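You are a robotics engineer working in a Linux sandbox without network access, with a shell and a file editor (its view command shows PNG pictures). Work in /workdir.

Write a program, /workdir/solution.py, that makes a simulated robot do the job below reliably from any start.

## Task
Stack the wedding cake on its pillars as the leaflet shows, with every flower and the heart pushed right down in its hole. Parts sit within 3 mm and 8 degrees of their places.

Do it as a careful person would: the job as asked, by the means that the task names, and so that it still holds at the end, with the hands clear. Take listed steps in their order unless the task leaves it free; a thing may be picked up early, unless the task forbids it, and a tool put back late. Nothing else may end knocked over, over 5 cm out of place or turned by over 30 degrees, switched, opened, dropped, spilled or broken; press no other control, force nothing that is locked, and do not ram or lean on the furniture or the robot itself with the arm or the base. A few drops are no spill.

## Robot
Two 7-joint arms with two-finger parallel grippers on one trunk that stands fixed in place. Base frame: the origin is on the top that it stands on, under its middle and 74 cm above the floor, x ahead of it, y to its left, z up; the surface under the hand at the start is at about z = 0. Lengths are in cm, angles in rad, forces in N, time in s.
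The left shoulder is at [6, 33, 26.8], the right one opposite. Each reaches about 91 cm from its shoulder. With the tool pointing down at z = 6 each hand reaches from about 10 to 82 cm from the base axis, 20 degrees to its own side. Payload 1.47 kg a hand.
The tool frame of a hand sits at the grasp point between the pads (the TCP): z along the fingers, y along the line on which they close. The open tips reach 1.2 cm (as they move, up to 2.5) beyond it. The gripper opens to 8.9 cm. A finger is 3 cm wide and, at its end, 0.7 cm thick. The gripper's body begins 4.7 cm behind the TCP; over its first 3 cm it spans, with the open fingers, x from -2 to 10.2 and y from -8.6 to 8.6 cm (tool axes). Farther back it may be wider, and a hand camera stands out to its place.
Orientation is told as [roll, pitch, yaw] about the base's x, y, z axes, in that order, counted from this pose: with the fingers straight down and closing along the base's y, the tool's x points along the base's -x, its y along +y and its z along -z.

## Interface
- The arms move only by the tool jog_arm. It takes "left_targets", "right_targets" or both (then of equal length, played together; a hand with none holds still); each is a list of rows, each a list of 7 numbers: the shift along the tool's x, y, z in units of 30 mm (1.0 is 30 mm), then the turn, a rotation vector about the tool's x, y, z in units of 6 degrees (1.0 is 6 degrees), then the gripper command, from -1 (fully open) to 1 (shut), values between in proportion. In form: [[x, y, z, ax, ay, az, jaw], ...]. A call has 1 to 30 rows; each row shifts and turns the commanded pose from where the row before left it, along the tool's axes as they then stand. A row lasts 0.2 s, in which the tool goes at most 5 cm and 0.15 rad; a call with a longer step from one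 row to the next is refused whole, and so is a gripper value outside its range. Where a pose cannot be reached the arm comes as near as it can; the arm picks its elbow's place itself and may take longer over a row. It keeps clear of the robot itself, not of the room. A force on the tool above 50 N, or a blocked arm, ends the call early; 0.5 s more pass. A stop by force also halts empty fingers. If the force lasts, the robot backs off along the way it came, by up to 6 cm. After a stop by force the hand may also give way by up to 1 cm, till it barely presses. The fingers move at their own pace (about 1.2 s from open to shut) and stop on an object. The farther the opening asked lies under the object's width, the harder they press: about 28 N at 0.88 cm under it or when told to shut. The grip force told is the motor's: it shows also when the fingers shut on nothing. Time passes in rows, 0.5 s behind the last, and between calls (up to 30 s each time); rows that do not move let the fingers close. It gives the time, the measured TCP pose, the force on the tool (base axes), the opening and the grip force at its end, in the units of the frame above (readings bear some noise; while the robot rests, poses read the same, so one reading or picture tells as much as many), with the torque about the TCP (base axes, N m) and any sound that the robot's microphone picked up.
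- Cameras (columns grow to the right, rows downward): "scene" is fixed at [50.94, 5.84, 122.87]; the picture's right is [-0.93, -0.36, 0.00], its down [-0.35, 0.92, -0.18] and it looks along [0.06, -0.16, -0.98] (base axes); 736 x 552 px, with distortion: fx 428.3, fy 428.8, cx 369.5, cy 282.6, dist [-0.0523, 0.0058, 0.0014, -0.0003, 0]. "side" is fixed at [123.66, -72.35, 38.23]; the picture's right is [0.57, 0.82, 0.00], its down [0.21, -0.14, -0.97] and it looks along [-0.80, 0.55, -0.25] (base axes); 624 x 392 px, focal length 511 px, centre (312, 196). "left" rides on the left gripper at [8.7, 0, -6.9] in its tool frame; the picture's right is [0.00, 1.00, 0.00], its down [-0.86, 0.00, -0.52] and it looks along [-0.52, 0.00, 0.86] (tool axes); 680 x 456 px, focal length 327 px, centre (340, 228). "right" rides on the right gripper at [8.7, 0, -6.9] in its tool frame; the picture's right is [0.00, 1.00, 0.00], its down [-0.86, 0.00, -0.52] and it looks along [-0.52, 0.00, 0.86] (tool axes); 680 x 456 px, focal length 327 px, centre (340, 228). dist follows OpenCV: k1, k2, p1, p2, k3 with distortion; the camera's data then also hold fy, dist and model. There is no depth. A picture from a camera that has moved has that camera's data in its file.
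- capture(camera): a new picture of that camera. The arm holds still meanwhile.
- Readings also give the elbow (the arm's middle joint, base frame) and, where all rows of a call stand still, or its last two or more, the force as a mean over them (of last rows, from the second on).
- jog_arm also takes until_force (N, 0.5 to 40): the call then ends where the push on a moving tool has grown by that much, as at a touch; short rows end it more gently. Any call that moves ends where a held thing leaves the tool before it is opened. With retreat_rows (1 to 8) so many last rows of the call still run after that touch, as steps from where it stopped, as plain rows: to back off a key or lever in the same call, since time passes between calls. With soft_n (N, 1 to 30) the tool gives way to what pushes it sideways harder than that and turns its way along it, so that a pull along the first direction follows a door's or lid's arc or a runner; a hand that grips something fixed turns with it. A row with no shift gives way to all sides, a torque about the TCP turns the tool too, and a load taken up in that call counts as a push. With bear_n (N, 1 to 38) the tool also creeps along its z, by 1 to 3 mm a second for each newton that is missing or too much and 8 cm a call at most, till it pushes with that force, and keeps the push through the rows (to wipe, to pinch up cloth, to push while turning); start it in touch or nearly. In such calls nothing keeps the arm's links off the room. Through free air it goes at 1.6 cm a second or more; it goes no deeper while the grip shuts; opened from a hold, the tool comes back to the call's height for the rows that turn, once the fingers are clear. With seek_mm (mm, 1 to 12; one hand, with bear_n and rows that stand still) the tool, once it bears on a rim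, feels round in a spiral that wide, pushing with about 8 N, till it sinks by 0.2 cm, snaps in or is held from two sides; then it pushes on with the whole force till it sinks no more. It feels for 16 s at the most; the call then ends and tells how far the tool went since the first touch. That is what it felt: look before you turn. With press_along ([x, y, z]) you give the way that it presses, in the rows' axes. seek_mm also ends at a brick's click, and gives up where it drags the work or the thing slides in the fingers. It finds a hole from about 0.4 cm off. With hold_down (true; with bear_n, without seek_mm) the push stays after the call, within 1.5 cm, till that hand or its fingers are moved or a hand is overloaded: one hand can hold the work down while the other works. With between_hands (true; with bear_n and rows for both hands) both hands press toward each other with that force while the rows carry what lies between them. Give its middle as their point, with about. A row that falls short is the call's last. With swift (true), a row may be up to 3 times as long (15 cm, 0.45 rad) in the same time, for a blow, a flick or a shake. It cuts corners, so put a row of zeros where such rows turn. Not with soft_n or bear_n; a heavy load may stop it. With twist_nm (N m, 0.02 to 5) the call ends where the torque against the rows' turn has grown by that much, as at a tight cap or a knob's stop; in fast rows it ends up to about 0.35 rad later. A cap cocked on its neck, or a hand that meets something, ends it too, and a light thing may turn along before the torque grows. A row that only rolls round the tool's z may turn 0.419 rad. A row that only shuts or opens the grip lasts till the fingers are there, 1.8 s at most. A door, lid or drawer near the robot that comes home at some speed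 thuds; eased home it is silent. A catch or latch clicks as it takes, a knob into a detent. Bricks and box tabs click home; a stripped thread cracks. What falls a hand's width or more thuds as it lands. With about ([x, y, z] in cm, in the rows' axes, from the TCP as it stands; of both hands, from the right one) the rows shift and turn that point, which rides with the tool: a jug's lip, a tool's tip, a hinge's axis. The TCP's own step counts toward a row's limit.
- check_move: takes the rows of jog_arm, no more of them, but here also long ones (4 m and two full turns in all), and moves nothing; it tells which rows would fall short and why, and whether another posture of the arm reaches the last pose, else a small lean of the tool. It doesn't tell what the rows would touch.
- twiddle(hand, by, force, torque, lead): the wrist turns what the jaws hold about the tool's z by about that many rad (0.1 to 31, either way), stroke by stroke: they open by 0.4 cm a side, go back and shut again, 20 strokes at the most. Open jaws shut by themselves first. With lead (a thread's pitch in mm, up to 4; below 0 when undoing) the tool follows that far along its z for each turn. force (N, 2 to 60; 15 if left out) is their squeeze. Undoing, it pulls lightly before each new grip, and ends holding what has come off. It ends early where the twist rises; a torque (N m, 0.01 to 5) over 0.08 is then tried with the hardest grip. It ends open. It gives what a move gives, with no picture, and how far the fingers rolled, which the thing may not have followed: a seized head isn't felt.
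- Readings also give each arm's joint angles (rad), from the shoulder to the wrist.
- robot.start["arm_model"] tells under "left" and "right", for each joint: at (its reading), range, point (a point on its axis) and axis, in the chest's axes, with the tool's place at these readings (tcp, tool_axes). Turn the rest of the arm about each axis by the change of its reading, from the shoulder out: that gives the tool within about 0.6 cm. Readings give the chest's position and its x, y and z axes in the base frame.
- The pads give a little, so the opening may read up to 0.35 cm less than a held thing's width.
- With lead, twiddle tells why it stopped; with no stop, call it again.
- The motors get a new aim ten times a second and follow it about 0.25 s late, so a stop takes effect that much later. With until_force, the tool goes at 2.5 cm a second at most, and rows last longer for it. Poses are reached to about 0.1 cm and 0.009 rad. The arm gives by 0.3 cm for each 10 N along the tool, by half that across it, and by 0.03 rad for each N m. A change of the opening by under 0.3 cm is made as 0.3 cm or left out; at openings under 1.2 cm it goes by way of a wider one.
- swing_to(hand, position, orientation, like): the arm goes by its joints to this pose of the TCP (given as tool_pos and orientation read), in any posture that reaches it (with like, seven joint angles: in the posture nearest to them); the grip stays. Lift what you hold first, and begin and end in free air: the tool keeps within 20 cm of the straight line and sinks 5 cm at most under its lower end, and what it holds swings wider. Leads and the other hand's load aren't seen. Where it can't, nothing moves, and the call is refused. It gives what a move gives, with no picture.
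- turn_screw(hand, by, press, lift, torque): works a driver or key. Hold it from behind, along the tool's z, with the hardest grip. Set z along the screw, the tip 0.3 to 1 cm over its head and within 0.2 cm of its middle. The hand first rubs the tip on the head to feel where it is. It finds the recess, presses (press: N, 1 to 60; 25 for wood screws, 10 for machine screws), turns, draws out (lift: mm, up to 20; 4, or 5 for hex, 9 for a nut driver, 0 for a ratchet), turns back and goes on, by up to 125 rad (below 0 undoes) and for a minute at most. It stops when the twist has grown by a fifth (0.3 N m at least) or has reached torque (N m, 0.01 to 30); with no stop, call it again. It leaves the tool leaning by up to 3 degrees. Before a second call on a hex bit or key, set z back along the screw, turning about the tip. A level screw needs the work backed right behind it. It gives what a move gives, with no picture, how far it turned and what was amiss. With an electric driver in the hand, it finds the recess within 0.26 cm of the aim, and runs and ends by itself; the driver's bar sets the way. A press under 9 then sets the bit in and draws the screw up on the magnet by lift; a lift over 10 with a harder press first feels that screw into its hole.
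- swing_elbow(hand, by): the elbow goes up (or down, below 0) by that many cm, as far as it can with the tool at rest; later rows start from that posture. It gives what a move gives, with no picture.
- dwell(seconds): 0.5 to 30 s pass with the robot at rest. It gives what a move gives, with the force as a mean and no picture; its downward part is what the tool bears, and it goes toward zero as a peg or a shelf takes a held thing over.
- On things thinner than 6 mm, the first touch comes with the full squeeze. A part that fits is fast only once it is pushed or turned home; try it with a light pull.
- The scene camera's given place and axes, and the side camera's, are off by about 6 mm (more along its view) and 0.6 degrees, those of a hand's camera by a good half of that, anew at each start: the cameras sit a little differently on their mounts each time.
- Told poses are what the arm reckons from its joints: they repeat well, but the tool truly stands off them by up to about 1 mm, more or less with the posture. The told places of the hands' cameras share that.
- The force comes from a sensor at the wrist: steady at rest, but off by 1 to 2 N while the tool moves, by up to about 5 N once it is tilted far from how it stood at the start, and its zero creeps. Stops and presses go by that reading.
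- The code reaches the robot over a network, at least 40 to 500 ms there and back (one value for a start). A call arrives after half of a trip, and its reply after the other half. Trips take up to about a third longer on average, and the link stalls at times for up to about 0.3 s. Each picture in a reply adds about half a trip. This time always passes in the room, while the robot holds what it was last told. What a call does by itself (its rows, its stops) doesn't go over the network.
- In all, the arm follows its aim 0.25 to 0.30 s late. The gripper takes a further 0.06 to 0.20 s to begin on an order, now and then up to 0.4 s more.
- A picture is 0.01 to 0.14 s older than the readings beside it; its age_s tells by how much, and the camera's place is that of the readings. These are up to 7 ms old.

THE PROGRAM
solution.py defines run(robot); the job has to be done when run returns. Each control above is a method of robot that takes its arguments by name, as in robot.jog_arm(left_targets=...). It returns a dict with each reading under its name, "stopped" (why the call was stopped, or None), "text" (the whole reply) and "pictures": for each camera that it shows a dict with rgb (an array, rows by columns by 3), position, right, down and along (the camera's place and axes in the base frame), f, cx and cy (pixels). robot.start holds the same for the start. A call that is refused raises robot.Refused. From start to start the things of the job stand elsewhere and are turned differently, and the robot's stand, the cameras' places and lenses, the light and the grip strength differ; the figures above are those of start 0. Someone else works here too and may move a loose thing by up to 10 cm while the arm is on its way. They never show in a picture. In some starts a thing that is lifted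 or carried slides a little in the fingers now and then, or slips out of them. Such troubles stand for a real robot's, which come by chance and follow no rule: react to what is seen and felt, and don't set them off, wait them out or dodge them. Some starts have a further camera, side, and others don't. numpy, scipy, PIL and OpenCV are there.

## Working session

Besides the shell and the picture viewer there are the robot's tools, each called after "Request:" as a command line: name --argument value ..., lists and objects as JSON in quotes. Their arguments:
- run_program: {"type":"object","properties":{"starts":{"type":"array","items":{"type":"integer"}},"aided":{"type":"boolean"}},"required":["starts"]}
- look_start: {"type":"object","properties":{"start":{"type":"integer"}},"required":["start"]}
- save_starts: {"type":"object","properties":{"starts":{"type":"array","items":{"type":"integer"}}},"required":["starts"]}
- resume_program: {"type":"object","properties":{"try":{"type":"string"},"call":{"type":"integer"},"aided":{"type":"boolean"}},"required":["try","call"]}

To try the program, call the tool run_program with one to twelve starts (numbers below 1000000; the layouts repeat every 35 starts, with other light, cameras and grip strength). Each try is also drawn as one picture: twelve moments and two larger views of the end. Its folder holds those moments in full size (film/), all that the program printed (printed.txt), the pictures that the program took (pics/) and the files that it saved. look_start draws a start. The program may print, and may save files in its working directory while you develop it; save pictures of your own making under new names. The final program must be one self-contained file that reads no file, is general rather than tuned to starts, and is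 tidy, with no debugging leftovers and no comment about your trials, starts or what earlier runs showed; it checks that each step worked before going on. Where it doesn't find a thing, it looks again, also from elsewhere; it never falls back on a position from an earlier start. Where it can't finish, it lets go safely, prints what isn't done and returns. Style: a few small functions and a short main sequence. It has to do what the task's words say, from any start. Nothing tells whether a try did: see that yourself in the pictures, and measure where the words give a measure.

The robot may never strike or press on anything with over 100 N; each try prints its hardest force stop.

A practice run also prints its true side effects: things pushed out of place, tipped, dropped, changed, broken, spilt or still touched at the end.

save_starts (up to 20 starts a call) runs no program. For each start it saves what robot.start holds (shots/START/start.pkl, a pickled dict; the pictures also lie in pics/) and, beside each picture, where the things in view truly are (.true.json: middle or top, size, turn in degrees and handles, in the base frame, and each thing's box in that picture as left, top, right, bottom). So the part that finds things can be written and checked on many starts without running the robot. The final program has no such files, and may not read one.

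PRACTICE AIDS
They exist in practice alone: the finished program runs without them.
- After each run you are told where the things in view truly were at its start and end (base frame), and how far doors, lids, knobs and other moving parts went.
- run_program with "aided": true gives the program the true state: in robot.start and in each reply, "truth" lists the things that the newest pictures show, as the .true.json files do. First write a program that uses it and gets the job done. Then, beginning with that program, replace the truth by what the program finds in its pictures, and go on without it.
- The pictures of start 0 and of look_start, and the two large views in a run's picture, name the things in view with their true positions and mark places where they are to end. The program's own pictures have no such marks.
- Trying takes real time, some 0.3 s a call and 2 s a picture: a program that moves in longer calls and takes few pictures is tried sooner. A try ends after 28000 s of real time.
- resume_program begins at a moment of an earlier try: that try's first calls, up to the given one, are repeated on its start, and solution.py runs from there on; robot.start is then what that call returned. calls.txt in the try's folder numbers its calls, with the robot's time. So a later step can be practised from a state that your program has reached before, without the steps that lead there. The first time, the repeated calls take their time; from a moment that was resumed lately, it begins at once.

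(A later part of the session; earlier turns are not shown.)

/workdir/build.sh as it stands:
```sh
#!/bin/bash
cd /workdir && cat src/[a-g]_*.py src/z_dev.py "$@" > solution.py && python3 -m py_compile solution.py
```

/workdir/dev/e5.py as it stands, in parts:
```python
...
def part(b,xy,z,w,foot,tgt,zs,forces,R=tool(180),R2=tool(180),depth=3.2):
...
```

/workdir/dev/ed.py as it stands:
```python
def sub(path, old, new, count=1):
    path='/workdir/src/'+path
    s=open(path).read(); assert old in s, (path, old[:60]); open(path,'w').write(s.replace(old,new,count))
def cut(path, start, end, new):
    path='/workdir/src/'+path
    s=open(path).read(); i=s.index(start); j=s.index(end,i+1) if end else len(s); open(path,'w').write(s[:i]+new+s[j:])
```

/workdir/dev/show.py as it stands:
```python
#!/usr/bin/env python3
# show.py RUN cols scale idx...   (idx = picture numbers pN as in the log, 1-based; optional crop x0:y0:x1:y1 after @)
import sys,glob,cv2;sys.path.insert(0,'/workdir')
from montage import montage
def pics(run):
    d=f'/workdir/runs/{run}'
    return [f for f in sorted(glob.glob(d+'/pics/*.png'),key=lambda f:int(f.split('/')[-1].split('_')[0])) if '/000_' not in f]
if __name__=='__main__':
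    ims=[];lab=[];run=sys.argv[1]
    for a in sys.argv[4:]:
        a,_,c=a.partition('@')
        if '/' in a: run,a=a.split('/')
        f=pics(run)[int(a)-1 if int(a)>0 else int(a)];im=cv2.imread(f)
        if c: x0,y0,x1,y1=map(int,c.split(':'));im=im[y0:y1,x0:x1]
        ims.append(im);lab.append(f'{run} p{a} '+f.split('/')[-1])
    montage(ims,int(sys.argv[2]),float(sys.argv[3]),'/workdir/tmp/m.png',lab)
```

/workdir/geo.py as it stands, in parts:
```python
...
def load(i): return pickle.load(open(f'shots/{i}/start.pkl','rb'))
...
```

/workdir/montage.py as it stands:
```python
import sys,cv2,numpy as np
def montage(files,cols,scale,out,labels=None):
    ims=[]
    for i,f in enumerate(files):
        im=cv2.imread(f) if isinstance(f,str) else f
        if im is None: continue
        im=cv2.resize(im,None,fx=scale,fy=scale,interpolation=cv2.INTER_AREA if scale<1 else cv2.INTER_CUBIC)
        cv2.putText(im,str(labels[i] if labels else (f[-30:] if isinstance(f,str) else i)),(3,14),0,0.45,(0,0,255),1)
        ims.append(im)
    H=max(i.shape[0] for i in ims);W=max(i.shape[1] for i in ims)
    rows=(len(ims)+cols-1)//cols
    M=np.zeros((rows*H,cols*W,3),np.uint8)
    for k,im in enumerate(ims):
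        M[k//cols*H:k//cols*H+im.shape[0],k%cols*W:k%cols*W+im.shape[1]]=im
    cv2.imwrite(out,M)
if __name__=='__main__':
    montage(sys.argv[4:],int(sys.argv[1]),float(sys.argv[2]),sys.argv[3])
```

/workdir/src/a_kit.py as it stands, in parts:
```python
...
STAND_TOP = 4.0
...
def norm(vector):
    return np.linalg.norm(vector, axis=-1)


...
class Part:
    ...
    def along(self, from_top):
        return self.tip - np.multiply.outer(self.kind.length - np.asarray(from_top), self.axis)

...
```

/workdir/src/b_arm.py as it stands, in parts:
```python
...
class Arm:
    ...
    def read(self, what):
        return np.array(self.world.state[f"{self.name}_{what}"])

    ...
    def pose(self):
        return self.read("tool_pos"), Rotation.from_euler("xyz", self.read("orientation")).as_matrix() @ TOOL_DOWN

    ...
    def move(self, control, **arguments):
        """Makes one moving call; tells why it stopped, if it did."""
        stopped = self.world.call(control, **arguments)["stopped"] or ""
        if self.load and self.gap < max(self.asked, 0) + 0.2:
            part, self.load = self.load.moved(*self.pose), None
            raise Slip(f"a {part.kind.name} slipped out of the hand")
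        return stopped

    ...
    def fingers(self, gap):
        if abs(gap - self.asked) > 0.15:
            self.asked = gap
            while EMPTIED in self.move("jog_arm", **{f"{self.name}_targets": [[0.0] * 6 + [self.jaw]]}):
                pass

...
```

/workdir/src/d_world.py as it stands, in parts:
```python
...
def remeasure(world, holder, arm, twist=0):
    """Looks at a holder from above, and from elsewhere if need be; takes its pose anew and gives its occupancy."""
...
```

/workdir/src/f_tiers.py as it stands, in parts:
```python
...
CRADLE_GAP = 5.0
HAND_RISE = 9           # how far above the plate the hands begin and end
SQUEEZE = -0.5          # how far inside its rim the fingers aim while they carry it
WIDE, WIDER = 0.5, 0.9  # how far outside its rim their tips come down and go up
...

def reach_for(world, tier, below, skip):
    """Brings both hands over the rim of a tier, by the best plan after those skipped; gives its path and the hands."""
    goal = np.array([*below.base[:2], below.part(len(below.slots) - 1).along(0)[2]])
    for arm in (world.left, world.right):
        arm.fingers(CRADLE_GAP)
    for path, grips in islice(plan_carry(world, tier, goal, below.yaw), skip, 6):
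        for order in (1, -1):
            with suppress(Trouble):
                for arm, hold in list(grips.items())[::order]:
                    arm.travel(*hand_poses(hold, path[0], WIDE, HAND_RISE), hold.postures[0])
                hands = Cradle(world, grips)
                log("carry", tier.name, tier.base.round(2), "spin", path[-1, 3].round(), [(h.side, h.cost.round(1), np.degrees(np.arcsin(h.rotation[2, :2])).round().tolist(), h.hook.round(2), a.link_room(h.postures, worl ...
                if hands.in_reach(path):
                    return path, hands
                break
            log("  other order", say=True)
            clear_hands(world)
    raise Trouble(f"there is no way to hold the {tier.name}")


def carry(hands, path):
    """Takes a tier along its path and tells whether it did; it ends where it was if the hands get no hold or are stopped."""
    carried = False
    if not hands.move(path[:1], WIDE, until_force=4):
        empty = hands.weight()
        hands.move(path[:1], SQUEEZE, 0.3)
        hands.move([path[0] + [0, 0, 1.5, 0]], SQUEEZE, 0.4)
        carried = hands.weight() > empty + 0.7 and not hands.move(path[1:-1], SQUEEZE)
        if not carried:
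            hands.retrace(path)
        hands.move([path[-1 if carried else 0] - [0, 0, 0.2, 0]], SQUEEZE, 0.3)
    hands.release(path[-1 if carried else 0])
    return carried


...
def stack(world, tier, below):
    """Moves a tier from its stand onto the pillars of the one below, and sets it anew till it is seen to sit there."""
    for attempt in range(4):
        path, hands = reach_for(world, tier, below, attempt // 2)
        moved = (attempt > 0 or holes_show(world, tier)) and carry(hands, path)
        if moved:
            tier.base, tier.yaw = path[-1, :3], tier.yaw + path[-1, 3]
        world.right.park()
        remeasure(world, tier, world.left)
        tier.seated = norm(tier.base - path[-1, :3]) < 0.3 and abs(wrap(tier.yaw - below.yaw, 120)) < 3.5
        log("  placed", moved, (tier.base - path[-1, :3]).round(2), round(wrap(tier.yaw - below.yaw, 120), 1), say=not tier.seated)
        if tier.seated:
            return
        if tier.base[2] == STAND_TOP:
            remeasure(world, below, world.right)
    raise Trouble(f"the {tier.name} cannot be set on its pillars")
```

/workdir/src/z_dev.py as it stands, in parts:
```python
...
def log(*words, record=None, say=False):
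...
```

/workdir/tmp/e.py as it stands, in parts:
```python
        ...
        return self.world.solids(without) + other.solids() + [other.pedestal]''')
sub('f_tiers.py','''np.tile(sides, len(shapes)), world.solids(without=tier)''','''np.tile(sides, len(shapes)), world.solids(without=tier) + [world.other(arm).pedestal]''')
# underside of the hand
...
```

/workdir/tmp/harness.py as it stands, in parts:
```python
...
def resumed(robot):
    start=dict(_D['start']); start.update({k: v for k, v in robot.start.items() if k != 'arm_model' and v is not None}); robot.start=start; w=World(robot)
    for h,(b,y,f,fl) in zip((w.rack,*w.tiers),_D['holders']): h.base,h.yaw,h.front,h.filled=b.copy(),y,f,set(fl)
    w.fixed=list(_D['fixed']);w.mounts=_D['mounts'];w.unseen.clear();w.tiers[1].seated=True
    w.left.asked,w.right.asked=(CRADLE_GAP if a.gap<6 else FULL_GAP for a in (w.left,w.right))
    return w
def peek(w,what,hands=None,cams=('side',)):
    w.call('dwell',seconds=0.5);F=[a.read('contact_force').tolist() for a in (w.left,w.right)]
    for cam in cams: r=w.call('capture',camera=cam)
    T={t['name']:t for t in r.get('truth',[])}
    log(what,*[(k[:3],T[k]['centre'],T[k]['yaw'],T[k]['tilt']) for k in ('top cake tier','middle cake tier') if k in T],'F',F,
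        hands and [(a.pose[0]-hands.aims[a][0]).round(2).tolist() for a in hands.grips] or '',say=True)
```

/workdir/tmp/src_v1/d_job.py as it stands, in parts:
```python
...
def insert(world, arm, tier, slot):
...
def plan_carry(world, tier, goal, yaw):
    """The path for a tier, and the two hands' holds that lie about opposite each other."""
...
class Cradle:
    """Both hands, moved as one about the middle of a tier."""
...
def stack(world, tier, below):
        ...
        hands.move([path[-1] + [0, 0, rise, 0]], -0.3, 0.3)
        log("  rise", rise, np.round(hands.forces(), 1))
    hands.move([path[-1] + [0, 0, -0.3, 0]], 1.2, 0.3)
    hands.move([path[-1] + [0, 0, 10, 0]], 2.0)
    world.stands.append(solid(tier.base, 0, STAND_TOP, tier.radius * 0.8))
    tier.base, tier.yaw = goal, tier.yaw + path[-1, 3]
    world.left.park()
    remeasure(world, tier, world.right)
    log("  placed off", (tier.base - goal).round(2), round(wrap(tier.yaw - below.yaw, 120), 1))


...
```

Request:
resume_program --try "037_start342458" --call 265 --aided true

```text
start 342458: the program ran to its end; ended at 502 s after 39 calls; force stops 0; side effects: none; picture: runs/040_start342458/film.png
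truly, at the start (base frame, cm): bottom cake tier middle [43.6, -10.9, 4.4], turned 135.0 degrees; large sugar rose middle [65.9, -40.2, 3.6], turned 135.0 degrees; large sugar rose middle [61.7, -35.9, 3.6], turned 135.0 degrees; large sugar rose middle [57.4, -31.7, 3.6], turned 135.0 degrees; long cake pillar middle [61.9, -44.1, 7.4], turned 135.0 degrees; long cake pillar middle [57.7, -39.9, 7.4], turned 135.0 degrees; long cake pillar middle [53.5, -35.6, 7.4], turned 135.0 degrees; middle cake tier middle [19.2, 2.6, 7.0], turned 136.0 degrees; small sugar rose middle [69.9, -36.2, 3.4], turned 135.0 degrees; small sugar rose middle [65.6, -32.0, 3.4], turned 135.0 degrees; small sugar rose middle [61.4, -27.7, 3.4], turned 135.0 degrees; short cake pillar middle [57.1, -23.5, 6.6], turned 135.0 degrees; short cake pillar middle [53.2, -27.4, 6.6], turned 135.0 degrees; short cake pillar middle [49.2, -31.4, 6.6], turned 135.0 degrees; top cake tier middle [21.2, 22.8, 6.7], turned 136.0 degrees; yellow sugar daisy middle [79.5, -23.7, 2.0], turned 136.0 degrees
truly, at the end (base frame, cm): bottom cake tier middle [43.6, -10.9, 4.4], turned 135.0 degrees; large sugar rose middle [48.8, -5.5, 8.7], turned 137.0 degrees; large sugar rose middle [36.4, -8.9, 8.7], turned 135.0 degrees; large sugar rose middle [45.6, -18.1, 8.7], turned 135.0 degrees; long cake pillar middle [42.0, -5.1, 7.8], turned 136.0 degrees; long cake pillar middle [49.4, -12.4, 7.8], turned 135.0 degrees; long cake pillar middle [39.3, -15.1, 7.7], turned 136.0 degrees; middle cake tier middle [43.5, -10.9, 17.3], turned 135.0 degrees; small sugar rose middle [47.2, -7.1, 21.0], turned 135.0 degrees; small sugar rose middle [38.6, -9.5, 21.0], turned 136.0 degrees; small sugar rose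 middle [44.9, -15.9, 21.0], turned 137.0 degrees; short cake pillar middle [42.4, -6.6, 20.4], turned 149.0 degrees; short cake pillar middle [47.6, -11.9, 20.4], turned 150.0 degrees; short cake pillar middle [40.5, -13.8, 20.4], turned 149.0 degrees; top cake tier middle [43.5, -10.8, 28.8], turned 135.0 degrees; yellow sugar daisy middle [79.5, -23.7, 2.0], turned 136.0 degrees
[3|p1|460s|26m] down ('top', [21.2, 22.8, 6.7], 136.0, 0) ('mid', [43.5, -10.9, 17.3], 135.0, 0) F [[1.2, 0.5, -0.2], [0.3, -0.6, 0.6]] [[-0.03, 0.04, 0.1], [-0.03, 0.01, 0.02]]
[8|p4|463s|26m] squeezed ('top', [21.1, 22.6, 6.7], 136.0, 0) ('mid', [43.5, -10.9, 17.3], 135.0, 0) F [[5.2, 5.2, -0.6], [-3.4, -5.5, 1.1]] [[0.21, 0.21, 0.12], [-0.21, -0.2, -0.13]]
[11|p5|467s|26m] lifted ('top', [21.1, 22.6, 8.1], 136.0, 1) ('mid', [43.5, -10.9, 17.3], 135.0, 0) F [[5.0, 4.6, -1.4], [-3.6, -4.7, -0.7]] [[0.2, 0.17, 0.11], [-0.21, -0.27, -0.24]]
[13|p5|480s|27m]   cradle stopped stopped in row 25 (right hand): the held thing left the tool [array([ 0.28,  0.3 , -0.22]), array([-0.07, -0.32, -0.41])]
[17|p8|482s|27m] over ('top', [43.6, -11.0, 33.3], 137.0, 3) ('mid', [43.5, -10.9, 17.3], 135.0, 0) F [[1.9, 1.1, -1.2], [-0.6, -1.1, -0.7]] [[0.03, 0.01, 0.01], [0.01, 0.03, 0.02]]
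[22|p11|486s|28m] +1.3 ('top', [43.7, -10.8, 30.1], 137.0, 3) ('mid', [43.5, -10.9, 17.3], 135.0, 0) F [[4.9, 6.2, -1.3], [-3.3, -6.2, -0.2]] [[0.35, 0.43, -0.07], [-0.07, -0.09, 0.03]]
[25|p12|490s|28m] 0.7 ('top', [43.7, -10.8, 29.6], 137.0, 3) ('mid', [43.5, -10.8, 17.3], 135.0, 0) F [[4.5, 6.5, -1.2], [-3.2, -6.3, 0.8]] [[0.32, 0.41, -0.01], [-0.1, -0.09, 0.11]]
[28|p13|492s|28m] 0.3 ('top', [43.7, -10.8, 29.4], 137.0, 5) ('mid', [43.5, -10.9, 17.3], 135.0, 0) F [[4.0, 4.5, -1.3], [-2.2, -4.2, 1.7]] [[0.22, 0.34, -0.0], [-0.07, -0.09, 0.16]]
[31|p14|494s|29m] -0.2 ('top', [43.7, -10.9, 29.0], 137.0, 4) ('mid', [43.5, -10.9, 17.3], 135.0, 0) F [[4.2, 3.2, -0.5], [-2.6, -3.3, 0.1]] [[0.23, 0.28, 0.06], [-0.12, -0.02, 0.06]]
[36|p17|498s|29m] out ('top', [43.5, -10.8, 28.8], 135.0, 0) ('mid', [43.5, -10.9, 17.3], 135.0, 0) F [[1.4, 0.4, -0.6], [0.2, -0.3, 0.4]] [[0.0, -0.01, 0.01], [-0.04, 0.09, 0.07]]
[39|p18|502s|29m] up ('top', [43.5, -10.8, 28.8], 135.0, 0) ('mid', [43.5, -10.9, 17.3], 135.0, 0) F [[1.2, 0.5, -0.2], [0.2, -0.5, 0.4]] [[-0.07, 0.01, 0.02], [-0.08, 0.03, -0.02]]
```

```bash
cd /workdir; python3 - <<'E'
import sys,cv2,glob
sys.path[:0]=['/workdir','/workdir/dev']
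from montage import montage
F=sorted(glob.glob('runs/040_start342458/pics/*.png'));print([f[-13:] for f in F])
F=F[-18:];S=[F[i] for i in (1,2,3,5,6,7,8,9,10)]
ims=[cv2.resize(cv2.imread(f),(600,400)) for f in S]
montage(ims,3,1,'/workdir/tmp/m2.png',[f[-14:] for f in S])
E
```

```text
['306_right.png', '/309_side.png', '/312_left.png', '313_right.png', '/314_side.png', '/317_side.png', '/322_left.png', '323_right.png', '/324_side.png', '/327_left.png', '328_right.png', '/329_side.png', '/332_side.png', '/335_side.png', '/338_side.png', '/341_left.png', '342_right.png', '/343_side.png', '/347_side.png']
```

View /workdir/tmp/m2.png

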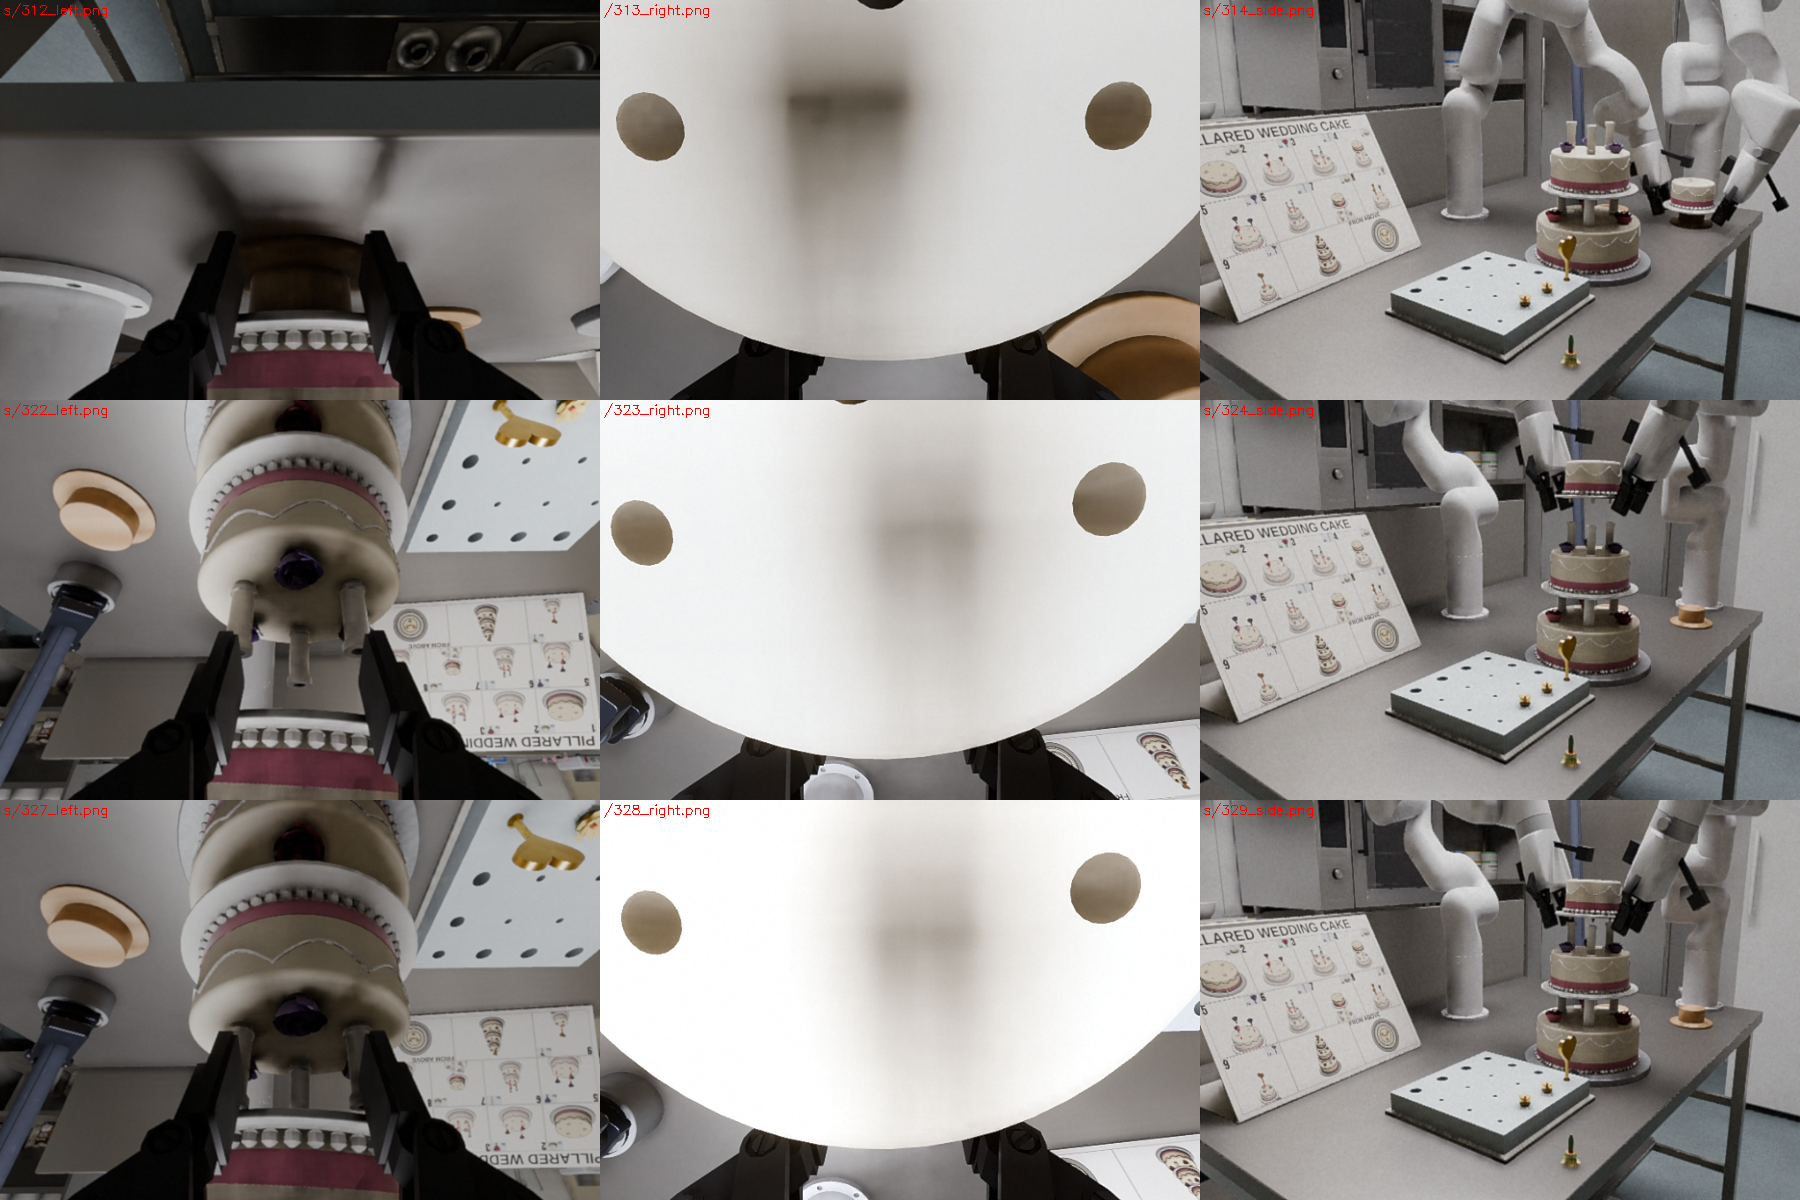

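```bash
cd /workdir && cat > tmp/x2.py <<'E'
def err(hands):
    return [Rotation.from_matrix(a.pose[1]@hands.aims[a][1].T).as_rotvec(degrees=True).round(1).tolist() for a in hands.grips]
def run(robot):
    w=resumed(robot);b,m,t=w.tiers
    goal=np.array([*m.base[:2],m.part(5).along(0)[2]])
    path,grips=next(plan_carry(w,t,goal,m.yaw));hands=Cradle(w,grips)
    hands.move(path[:1],WIDE,until_force=4)
    hands.move(path[:1],SQUEEZE,0.3)
    hands.move([path[0]+[0,0,1.5,0]],SQUEEZE,0.4);peek(w,'lifted',hands)
    for step in (0.7,1.5):
        for name,leg in (('up',path[1:6]),('across1',path[6:12]),('across2',path[12:-1]),('back',path[-2:4:-1]),('down',path[4:0:-1])):
            hands.move(leg,SQUEEZE,step);peek(w,f'{step} {name}');log('   ',err(hands),w.right.read('joint angles').round(1),say=True)
E
./build.sh tmp/harness.py tmp/x2.py
```

```text
(no output)
```

Request:
resume_program --try "037_start342458" --call 265 --aided true

```text
start 342458: the program ran to its end; ended at 551 s after 40 calls; force stops 0; side effects: wc top is still touched; picture: runs/041_start342458/film.png
truly, at the start (base frame, cm): bottom cake tier middle [43.6, -10.9, 4.4], turned 135.0 degrees; large sugar rose middle [65.9, -40.2, 3.6], turned 135.0 degrees; large sugar rose middle [61.7, -35.9, 3.6], turned 135.0 degrees; large sugar rose middle [57.4, -31.7, 3.6], turned 135.0 degrees; long cake pillar middle [61.9, -44.1, 7.4], turned 135.0 degrees; long cake pillar middle [57.7, -39.9, 7.4], turned 135.0 degrees; long cake pillar middle [53.5, -35.6, 7.4], turned 135.0 degrees; middle cake tier middle [19.2, 2.6, 7.0], turned 136.0 degrees; small sugar rose middle [69.9, -36.2, 3.4], turned 135.0 degrees; small sugar rose middle [65.6, -32.0, 3.4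], turned 135.0 degrees; small sugar rose middle [61.4, -27.7, 3.4], turned 135.0 degrees; short cake pillar middle [57.1, -23.5, 6.6], turned 135.0 degrees; short cake pillar middle [53.2, -27.4, 6.6], turned 135.0 degrees; short cake pillar middle [49.2, -31.4, 6.6], turned 135.0 degrees; top cake tier middle [21.2, 22.8, 6.7], turned 136.0 degrees; yellow sugar daisy middle [79.5, -23.7, 2.0], turned 136.0 degrees
truly, at the end (base frame, cm): bottom cake tier middle [43.6, -10.9, 4.4], turned 135.0 degrees; large sugar rose middle [48.8, -5.5, 8.7], turned 137.0 degrees; large sugar rose middle [36.4, -8.9, 8.7], turned 135.0 degrees; large sugar rose middle [45.6, -18.1, 8.7], turned 135.0 degrees; long cake pillar middle [42.0, -5.1, 7.8], turned 136.0 degrees; long cake pillar middle [49.4, -12.4, 7.8], turned 136.0 degrees; long cake pillar middle [39.3, -15.1, 7.8], turned 137.0 degrees; middle cake tier middle [43.5, -10.9, 17.3], turned 135.0 degrees; small sugar rose middle [47.2, -7.1, 21.0], turned 135.0 degrees; small sugar rose middle [38.6, -9.5, 21.0], turned 136.0 degrees; small sugar rose middle [44.9, -15.9, 21.0], turned 137.0 degrees; short cake pillar middle [42.4, -6.7, 20.5], turned 150.0 degrees; short cake pillar middle [47.6, -11.9, 20.5], turned 150.0 degrees; short cake pillar middle [40.5, -13.8, 20.5], turned 149.0 degrees; top cake tier middle [21.2, 22.6, 12.2], turned 138.0 degrees; yellow sugar daisy middle [79.5, -23.7, 2.0], turned 136.0 degrees
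9, 17.3], 135.0, 0) F [[4.8, 4.8, -1.2], [-3.2, -5.0, -0.7]] [[0.19, 0.22, 0.11], [-0.21, -0.25, -0.26]]
[9|p2|477s|2m] 0.7 up ('top', [21.3, 22.6, 33.4], 138.0, 1) ('mid', [43.5, -10.9, 17.3], 135.0, 0) F [[5.4, 7.8, -1.6], [-3.9, -7.8, -0.6]] 
[9|p2|477s|2m]     [[0.4, 0.1, -0.3], [-0.1, 0.1, -0.5]] [ 1.1 -0.1  0.3  2.  -0.2  1.   0.8]
[12|p3|485s|2m] 0.7 across1 ('top', [32.5, 5.9, 33.4], 138.0, 1) ('mid', [43.5, -10.9, 17.3], 135.0, 0) F [[7.0, 5.6, -1.4], [-5.6, -5.4, -0.6]] 
[12|p3|485s|2m]     [[0.2, 0.1, 0.1], [0.1, 0.4, -0.2]] [ 1.1 -0.5 -0.   2.4 -0.1  0.9  0.3]
[15|p4|493s|3m] 0.7 across2 ('top', [43.6, -10.9, 33.3], 138.0, 1) ('mid', [43.5, -10.9, 17.3], 135.0, 0) F [[6.3, 2.8, -1.2], [-5.1, -2.9, -0.6]] 
[15|p4|493s|3m]     [[0.6, 0.1, 0.1], [-0.2, 0.3, -0.1]] [ 0.9 -0.7 -0.4  2.5 -0.2  1.  -0.1]
[20|p5|509s|4m] 0.7 back ('top', [21.3, 22.6, 33.5], 138.0, 1) ('mid', [43.5, -10.9, 17.3], 135.0, 0) F [[5.2, 5.6, -1.2], [-3.9, -5.9, -0.5]] 
[20|p5|509s|4m]     [[0.3, 0.0, -0.3], [0.1, 0.1, -0.4]] [ 1.1 -0.1  0.3  2.  -0.2  1.   0.8]
[24|p6|518s|5m] 0.7 down ('top', [21.2, 22.6, 12.1], 138.0, 2) ('mid', [43.5, -10.9, 17.3], 135.0, 0) F [[4.7, 4.9, -1.1], [-3.2, -4.9, -0.5]] 
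[24|p6|518s|5m]     [[0.3, -0.3, -0.0], [-0.0, 0.2, -0.2]] [ 1.1  0.2  0.3  2.3 -0.7  0.4  1.2]
[27|p7|524s|6m] 1.5 up ('top', [21.2, 22.6, 33.6], 138.0, 2) ('mid', [43.5, -10.9, 17.3], 135.0, 0) F [[6.2, 8.4, -1.0], [-4.6, -8.3, -0.9]] 
[27|p7|524s|6m]     [[0.4, -0.0, 0.0], [-0.0, 0.2, -0.4]] [ 1.1 -0.1  0.4  2.  -0.2  1.   0.8]
[30|p8|529s|6m] 1.5 across1 ('top', [32.5, 5.9, 33.5], 138.0, 2) ('mid', [43.5, -10.9, 17.3], 135.0, 0) F [[6.0, 6.2, -1.0], [-4.7, -6.0, -0.7]] 
[30|p8|529s|6m]     [[0.3, 0.0, 0.1], [-0.2, 0.4, 0.1]] [ 1.  -0.5  0.   2.4 -0.1  0.9  0.3]
[33|p9|535s|7m] 1.5 across2 ('top', [43.6, -11.0, 33.4], 137.0, 2) ('mid', [43.5, -10.9, 17.3], 135.0, 0) F [[5.8, 4.2, -1.2], [-4.4, -3.9, -0.7]] 
[33|p9|535s|7m]     [[0.4, 0.0, 0.0], [0.0, 0.4, -0.3]] [ 0.9 -0.7 -0.4  2.5 -0.2  1.  -0.1]
[37|p10|546s|7m] 1.5 back ('top', [21.2, 22.6, 33.7], 138.0, 2) ('mid', [43.5, -10.9, 17.3], 135.0, 0) F [[5.6, 6.0, -1.0], [-4.0, -6.5, -0.6]] 
[37|p10|546s|7m]     [[0.1, -0.1, -0.3], [-0.0, 0.0, -0.4]] [ 1.1 -0.1  0.3  2.  -0.2  1.   0.8]
[40|p11|551s|8m] 1.5 down ('top', [21.2, 22.6, 12.2], 138.0, 3) ('mid', [43.5, -10.9, 17.3], 135.0, 0) F [[4.3, 4.9, -0.9], [-2.7, -4.8, -0.5]] 
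[40|p11|551s|8m]     [[0.1, -0.1, -0.4], [-0.0, 0.2, -0.2]] [ 1.1  0.2  0.3  2.3 -0.7  0.4  1.2]
```

```bash
cd /workdir && cp -r src tmp/src_036 && python3 - <<'E'
import sys
sys.path.insert(0,'dev')
from ed import sub
sub('f_tiers.py','''def reach_for(world, tier, below, skip):
    """Brings both hands over the rim of a tier, by the best plan after those skipped; gives its path and the hands."""
    goal = np.array([*below.base[:2], below.part(len(below.slots) - 1).along(0)[2]])
    for arm in (world.left, world.right):
        arm.fingers(CRADLE_GAP)
    for path, grips in islice(plan_carry(world, tier, goal, below.yaw), skip, 6):
''','''def reach_for(world, tier, goal, yaw, skip):
    """Brings both hands over the rim of a tier, by the best plan after those skipped; gives its path and the hands."""
    for arm in (world.left, world.right):
        arm.fingers(CRADLE_GAP)
    for path, grips in islice(plan_carry(world, tier, goal, yaw), skip, 6):
''')
sub('f_tiers.py','''    carried = False
    if not hands.move(path[:1], WIDE, until_force=4):
''','''    carried, out = False, WIDE if path[0, 2] == STAND_TOP else WIDER
    if not (hands.move([path[0] + [0, 0, HAND_RISE, 0]], out) or hands.move(path[:1], out, until_force=4)):
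''')
sub('f_tiers.py','''        path, hands = reach_for(world, tier, below, attempt // 2)
''','''        goal = np.array([*below.base[:2], below.part(len(below.slots) - 1).along(0)[2]])
        path, hands = reach_for(world, tier, goal, below.yaw, attempt // 2)
''')
sub('f_tiers.py','''norm(tier.base - path[-1, :3]) < 0.3 and''','''norm(tier.base - goal) < 0.3 and''')
sub('f_tiers.py','''(tier.base - path[-1, :3]).round(2)''','''(tier.base - goal).round(2)''')
sub('f_tiers.py','''            remeasure(world, below, world.right)
''','''            remeasure(world, below, world.right)
        elif norm(tier.base - goal) < 1.6:
            tier.base = (tier.base + goal) / 2    # with pegs on the pillars' rims it leans, so its top is farthest off
''')
E
cat > tmp/x3.py <<'E'
_reach=reach_for;_carry=carry;ERR=[];W=[]
def reach_for(world,tier,goal,yaw,skip):
    if ERR:
        e=ERR.pop();goal=goal+[e[0],e[1],0];yaw=yaw+e[2]
    return _reach(world,tier,goal,yaw,skip)
def carry(hands,path):
    ok=_carry(hands,path);peek(hands.world,f' carried {ok}');return ok
def run(robot):
    w=resumed(robot);b,m,t=w.tiers
    for e in CASES:
        log('CASE',e,say=True);ERR.append(e)
        try: stack(w,t,m)
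        except Trouble as x: log('TROUBLE',x,say=True);break
E
echo 'CASES=[(0.15,-0.45,5),(0.6,0.2,0),(-0.3,0.4,-6)]' > tmp/cases.py
./build.sh tmp/harness.py tmp/x3.py tmp/cases.py
```

```text
(no output)
```

Request:
resume_program --try "037_start342458" --call 265 --aided true

```text
start 342458: the program ran to its end; ended at 741 s after 126 calls; force stops 0; side effects: none; picture: runs/042_start342458/film.png
truly, at the start (base frame, cm): bottom cake tier middle [43.6, -10.9, 4.4], turned 135.0 degrees; large sugar rose middle [65.9, -40.2, 3.6], turned 135.0 degrees; large sugar rose middle [61.7, -35.9, 3.6], turned 135.0 degrees; large sugar rose middle [57.4, -31.7, 3.6], turned 135.0 degrees; long cake pillar middle [61.9, -44.1, 7.4], turned 135.0 degrees; long cake pillar middle [57.7, -39.9, 7.4], turned 135.0 degrees; long cake pillar middle [53.5, -35.6, 7.4], turned 135.0 degrees; middle cake tier middle [19.2, 2.6, 7.0], turned 136.0 degrees; small sugar rose middle [69.9, -36.2, 3.4], turned 135.0 degrees; small sugar rose middle [65.6, -32.0, 3.4], turned 135.0 degrees; small sugar rose middle [61.4, -27.7, 3.4], turned 135.0 degrees; short cake pillar middle [57.1, -23.5, 6.6], turned 135.0 degrees; short cake pillar middle [53.2, -27.4, 6.6], turned 135.0 degrees; short cake pillar middle [49.2, -31.4, 6.6], turned 135.0 degrees; top cake tier middle [21.2, 22.8, 6.7], turned 136.0 degrees; yellow sugar daisy middle [79.5, -23.7, 2.0], turned 136.0 degrees
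truly, at the end (base frame, cm): bottom cake tier middle [43.6, -10.8, 4.4], turned 135.0 degrees; large sugar rose middle [48.8, -5.5, 8.7], turned 137.0 degrees; large sugar rose middle [36.3, -8.9, 8.7], turned 135.0 degrees; large sugar rose middle [45.6, -18.1, 8.7], turned 135.0 degrees; long cake pillar middle [42.0, -5.1, 7.8], turned 136.0 degrees; long cake pillar middle [49.4, -12.4, 7.8], turned 136.0 degrees; long cake pillar middle [39.3, -15.1, 7.8], turned 137.0 degrees; middle cake tier middle [43.5, -10.8, 17.3], turned 135.0 degrees; small sugar rose middle [47.2, -7.1, 21.0], turned 135.0 degrees; small sugar rose middle [38.5, -9.5, 21.0], turned 136.0 degrees; small sugar rose middle [44.9, -15.9, 21.0], turned 137.0 degrees; short cake pillar middle [42.5, -6.6, 20.4], turned 149.0 degrees; short cake pillar middle [47.7, -11.9, 20.4], turned 150.0 degrees; short cake pillar middle [40.5, -13.8, 20.4], turned 149.0 degrees; top cake tier middle [43.5, -10.8, 28.8], turned 135.0 degrees; yellow sugar daisy middle [79.5, -23.7, 2.0], turned 136.0 degrees
[0|p0|0s|0m] CASE (0.15, -0.45, 5)
[18|p3|492s|2m]  carried True ('top', [43.8, -11.9, 29.2], 142.0, 8) ('mid', [43.5, -10.8, 17.3], 135.0, 0) F [[1.2, 0.3, -0.5], [0.1, -0.7, 0.4]] 
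[22|p4|499s|2m]   placed True [ 0.35 -1.45  0.  ] 6.9
[38|p5|539s|4m]  carried True ('top', [43.5, -10.9, 28.9], 135.0, 0) ('mid', [43.5, -10.8, 17.3], 135.0, 0) F [[0.9, 0.3, -0.3], [0.2, -0.6, 0.4]] 
[42|p6|546s|5m] CASE (0.6, 0.2, 0)
[60|p9|589s|7m]  carried True ('top', [44.3, -10.7, 29.7], 136.0, 0) ('mid', [43.5, -10.8, 17.3], 135.0, 0) F [[1.0, 0.6, -0.1], [0.5, -0.7, 0.5]] 
[64|p10|596s|7m]   placed True [0.7 0.2 0. ] 0.3
[80|p11|639s|11m]  carried True ('top', [43.5, -10.9, 28.9], 135.0, 0) ('mid', [43.5, -10.8, 17.3], 135.0, 0) F [[1.1, 0.4, -0.3], [0.3, -0.9, 0.5]] 
[84|p12|646s|11m] CASE (-0.3, 0.4, -6)
[102|p15|685s|15m]  carried True ('top', [43.6, -10.4, 29.2], 131.0, 7) ('mid', [43.5, -10.8, 17.3], 135.0, 0) F [[1.5, 0.2, -0.4], [0.2, -0.5, 0.0]] 
[106|p16|692s|15m]   placed True [0.41 0.79 0.  ] -4.0
[122|p17|734s|18m]  carried True ('top', [43.5, -10.8, 28.8], 135.0, 0) ('mid', [43.5, -10.8, 17.3], 135.0, 0) F [[1.3, 0.3, -0.7], [0.1, -0.7, 0.0]]
```

```bash
cd /workdir; grep -v "forces\|check" $(ls -d runs/*_start342458 | tail -1)/log.txt | cut -c1-210
```

```text
[0|p0|0s|0m] CASE (0.15, -0.45, 5)
[2|p0|458s|0m] carry top tier [21.2  22.66  4.  ] spin 4.0 [(40.0, 1.0, [-25.0, 0.0], 0.5, 6.3), (220.0, 0.3, [20.0, 0.0], 0.38, 6.9)]
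[18|p3|492s|2m]  carried True ('top', [43.8, -11.9, 29.2], 142.0, 8) ('mid', [43.5, -10.8, 17.3], 135.0, 0) F [[1.2, 0.3, -0.5], [0.1, -0.7, 0.4]] 
[22|p4|499s|2m]   placed True [ 0.35 -1.45  0.  ] 6.9
[25|p4|514s|3m] carry top tier [ 43.75 -11.67  26.2 ] spin -7.0 [(50.0, 0.5, [-20.0, 0.0], 0.38, 16.5), (230.0, 0.6, [20.0, 0.0], 0.38, 11.4)]
[38|p5|539s|4m]  carried True ('top', [43.5, -10.9, 28.9], 135.0, 0) ('mid', [43.5, -10.8, 17.3], 135.0, 0) F [[0.9, 0.3, -0.3], [0.2, -0.6, 0.4]] 
[42|p6|546s|5m]   placed True [-0.01 -0.02  0.  ] -0.5
[42|p6|546s|5m] CASE (0.6, 0.2, 0)
[45|p6|564s|5m] carry top tier [ 43.56 -10.97  26.2 ] spin 0.0 [(45.0, 0.3, [-20.0, 0.0], 0.38, 16.5), (225.0, 0.8, [20.0, 0.0], 0.38, 11.6)]
[60|p9|589s|7m]  carried True ('top', [44.3, -10.7, 29.7], 136.0, 0) ('mid', [43.5, -10.8, 17.3], 135.0, 0) F [[1.0, 0.6, -0.1], [0.5, -0.7, 0.5]] 
[64|p10|596s|7m]   placed True [0.7 0.2 0. ] 0.3
[67|p10|614s|9m] carry top tier [ 43.92 -10.85  26.2 ] spin -0.0 [(45.0, 0.3, [-20.0, 0.0], 0.38, 16.5), (225.0, 0.5, [20.0, 0.0], 0.38, 11.4)]
[80|p11|639s|11m]  carried True ('top', [43.5, -10.9, 28.9], 135.0, 0) ('mid', [43.5, -10.8, 17.3], 135.0, 0) F [[1.1, 0.4, -0.3], [0.3, -0.9, 0.5]] 
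[84|p12|646s|11m]   placed True [-0.06  0.01  0.  ] -0.8
[84|p12|646s|11m] CASE (-0.3, 0.4, -6)
[87|p12|660s|12m] carry top tier [ 43.51 -10.94  26.2 ] spin -5.0 [(110.0, 0.5, [20.0, 0.0], 0.38, 16.8), (290.0, 0.6, [-20.0, 0.0], 0.38, 17.3)]
[102|p15|685s|15m]  carried True ('top', [43.6, -10.4, 29.2], 131.0, 7) ('mid', [43.5, -10.8, 17.3], 135.0, 0) F [[1.5, 0.2, -0.4], [0.2, -0.5, 0.0]] 
[106|p16|692s|15m]   placed True [0.41 0.79 0.  ] -4.0
[109|p16|709s|16m] carry top tier [ 43.77 -10.56  26.2 ] spin 4.0 [(105.0, 0.4, [20.0, 0.0], 0.38, 16.8), (285.0, 0.6, [-20.0, 0.0], 0.38, 17.4)]
[122|p17|734s|18m]  carried True ('top', [43.5, -10.8, 28.8], 135.0, 0) ('mid', [43.5, -10.8, 17.3], 135.0, 0) F [[1.3, 0.3, -0.7], [0.1, -0.7, 0.0]] 
[126|p18|740s|19m]   placed True [0.02 0.07 0.  ] -0.2
```

```bash
cd /workdir && grep "cradle stopped" runs/*/log.txt | cut -c1-200 | tail -20; grep -B9 "placed False" runs/021_start196/log.txt | cut -c1-170; grep -c "carry " runs/*/log.txt | awk -F: '{s+=$2} END{print s}'; python3 - <<'E'
import glob,re
for d in sorted(glob.glob('/workdir/runs/02[89]_*')+glob.glob('/workdir/runs/03[067]_*')):
    c=[l.split() for l in open(d+'/calls.txt') if l[0].isdigit()]
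    s=''.join(x[3][0] if x[3]!='check_move' else 'k' for x in c)
    r=re.findall(r'k[cjd]*',s)
    if len(r)!=2 or any(not re.fullmatch(r'kccjdjjdj{4,5}',x) for x in r): print(d[-16:],r)
E
```

```text
runs/019_start50/log.txt:[148|p39|275s|25m]   cradle stopped stopped in row 7 (right hand): the arm was blocked (upper arm on something outside); the commanded pose is now the measured one [array([ 0.
runs/021_start196/log.txt:[143|p39|248s|19m]   cradle stopped stopped in row 7 (left hand): the force on the tool changed by as much as was asked; the commanded pose now lies on the row's line, as far
runs/040_start342458/log.txt:[13|p5|480s|27m]   cradle stopped stopped in row 25 (right hand): the held thing left the tool [array([ 0.28,  0.3 , -0.22]), array([-0.07, -0.32, -0.41])]
[117|p33|197s|15m] before pick long pillar seen True cost 0.0 axis [0. 0. 1.] z [ 0.  0. -1.]
[119|p33|203s|15m]   gripped 2.24 20.5 [-0.1  0.4  0.5]
[125|p35|210s|16m] sight long pillar tip [-0.01  0.06  0.  ] head [-0.  0.  0.] [array([ 0.01, -0.09]), array([-0.06, -0.06])] gap 2.24
[127|p35|218s|17m]   push 3 depth 7.52 of 7.45 True [-0.4  0.   0.6] 2.24
[130|p36|220s|17m]   after True
[133|p37|225s|17m] checked bottom tier [0, 1, 2, 3, 4, 5] [] [35.37 -9.64  0.  ] 16.1
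[140|p37|242s|18m] carry middle tier [16.6   7.05  4.  ] spin -0.0 [(55.0, 3.7, [-16.0, -12.0], 0.64, 5.8), (250.0, 3.3, [-16.0, 12.0], 0.64, 7.5)]
[140|p37|242s|18m]   check every row is in reach
[143|p39|248s|19m]   cradle stopped stopped in row 7 (left hand): the force on the tool changed by as much as was asked; the commanded pose now lies on the row's line, as
[150|p40|261s|19m]   placed False [-18.78  16.69 -10.35] 0.1
114
/028_start749389 ['kccjdjjdjjjjj', 'kccjdjjdjjjjjjj', 'kjdjjdjjjjj']
/030_start961506 []
/036_start237380 ['kccjdjjdjjjjj', 'kccjdjjdjjjjjj', 'kjdjjdjjjjj']
/036_start961506 ['kccjjj', 'kjdjjdjjjjj', 'kccjdjjdjjjjj']
/037_start342458 ['kccjdjjdjjjjj', 'kccjdjjdjjjjj', 'kjdjjdjjjj']
```

```bash
cd /workdir && cat > tmp/s3.py <<'E'
import glob,re,json,numpy as np,sys
sys.path[:0]=['/workdir','/workdir/dev']
from show import pics
for d in sorted(glob.glob('/workdir/runs/03[67]_*')):
    c=[l.split() for l in open(d+'/calls.txt') if l[0].isdigit()]
    s=''.join(x[3][0] if x[3]!='check_move' else 'k' for x in c);P=pics(d.split('/')[-1]);out=[]
    for m in re.finditer(r'kcc',s):
        n=s[:m.start()].count('c');o=[]
        for f in P[n:n+2]:
            j=json.load(open(f[:-3]+'json'));r,dn,al=(np.array(j[k]) for k in('right','down','along'))
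            z=-.52*dn+.86*al;x=-.86*dn-.52*al
            o.append((round(np.degrees(np.arctan2(-z[1],-z[0]))),round(np.degrees(np.arcsin(x[2]))),round(np.degrees(np.arcsin(r[2])))))
        out.append(o)
    print(d[-16:],int(d.split('start')[1])%35,out,len(re.findall('k',s)))
E
python3 tmp/s3.py; grep -n "" runs/036_start961506/calls.txt | sed -n 135,165p | cut -d: -f2 | tr '\n' ';'
```

```text
/036_start125131 6 [[(45, 14, 0), (-134, 14, 0)], [(45, -25, 0), (-135, 20, 0)]] 2
/036_start237380 10 [[(45, -16, 0), (-80, -16, 12)], [(45, -25, 0), (-135, 20, 0)]] 3
/036_start343992 12 [[(46, -20, 0), (-86, -16, 12)], [(50, -25, 0), (-125, 20, 0)]] 2
/036_start361240 5 [[(40, -20, 0), (-140, 14, 0)], [(50, -20, 0), (-130, 20, 0)]] 2
/036_start453056 16 [[(45, -20, 0), (-81, -16, 12)], [(45, -25, 0), (-135, 20, 0)]] 2
s/036_start58907 2 [[(40, -20, 0), (-140, 14, 0)], [(45, -20, 0), (-135, 20, 0)]] 2
/036_start596983 23 [[(25, -20, 0), (-155, 14, 0)], [(46, -20, 0), (-101, 20, -12)]] 2
/036_start611318 8 [[(20, -20, 0), (-159, 14, 0)], [(45, -20, 0), (-135, 20, 0)]] 2
s/036_start65424 9 [[(25, -20, 0), (-155, 14, 0)], [(49, -20, 0), (-130, 20, 0)]] 2
/036_start695786 21 [[(16, -16, -12), (-70, -16, 12)], [(25, -24, -12), (-82, 14, -12)]] 2
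/036_start754084 9 [[(25, -20, 0), (-154, 14, 0)], [(50, -20, 0), (-131, 20, 0)]] 2
/036_start961506 21 [[(16, -16, -12), (-71, -16, 12)], [(25, -25, -12), (-120, 20, 0)]] 3
/037_start101921 1 [[(30, -20, 0), (-149, 14, 0)], [(50, -20, 0), (-95, 19, -12)]] 2
/037_start314049 29 [[(45, -20, 0), (-81, -16, 12)], [(45, -25, 0), (-130, 20, 0)]] 2
/037_start342458 18 [[(15, -16, -12), (-76, -16, 12)], [(46, -25, 0), (-136, 20, 0)]] 3
s/037_start35462 7 [[(20, -20, 0), (-160, 14, 0)], [(40, -20, 0), (-140, 20, 0)]] 2
/037_start431295 25 [[(44, -20, 0), (-135, 14, 0)], [(55, -20, 0), (-125, 20, 0)]] 2
/037_start482254 24 [[(25, -20, 0), (-155, 14, 0)], [(45, -20, 0), (-135, 20, 0)]] 2
/037_start488768 28 [[(20, -16, 0), (-160, 14, 0)], [(50, -20, 0), (-130, 20, 0)]] 2
/037_start530895 15 [[(-5, -20, 0), (169, 14, 0)], [(66, -25, 0), (-115, 20, 0)]] 2
/037_start605464 34 [[(45, -20, 0), (-135, 14, 0)], [(55, -25, 0), (-125, 20, 0)]] 2
/037_start902396 26 [[(40, -20, 0), (-141, 14, 0)], [(50, -25, 0), (-130, 20, 0)]] 2
/037_start940909 4 [[(46, -20, 0), (-135, 14, 0)], [(51, -20, 0), (-130, 20, 0)]] 2
/037_start954068 3 [[(-1, 14, 0), (127, 14, 12)], [(50, -20, 0), (-130, 20, 0)]] 2
135 230.8 s jog_arm;136 231.1 s capture;137 232.9 s jog_arm;138 234.1 s swing_to;139 237.4 s jog_arm;140 238.5 s jog_arm;141 240.7 s jog_arm;142 243.7 s swing_to;143 244.0 s capture;144 245.8 s jog_arm;145 247.6 s jog_arm;146 253.2 s swing_to;147 254.4 s swing_to;148 255.8 s swing_to;149 259.7 s swing_to;150 261.1 s swing_to;151 261.4 s check_move;152 261.6 s capture;153 262.0 s capture;154 266.7 s jog_arm;155 267.9 s jog_arm;156 269.9 s jog_arm;157 271.4 s swing_to;158 275.3 s swing_to;159 277.3 s jog_arm;160 280.1 s swing_to;161 280.3 s capture;162 282.4 s jog_arm;163 284.8 s swing_to;164 285.0 s capture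;165 286.9 s jog_arm;
```

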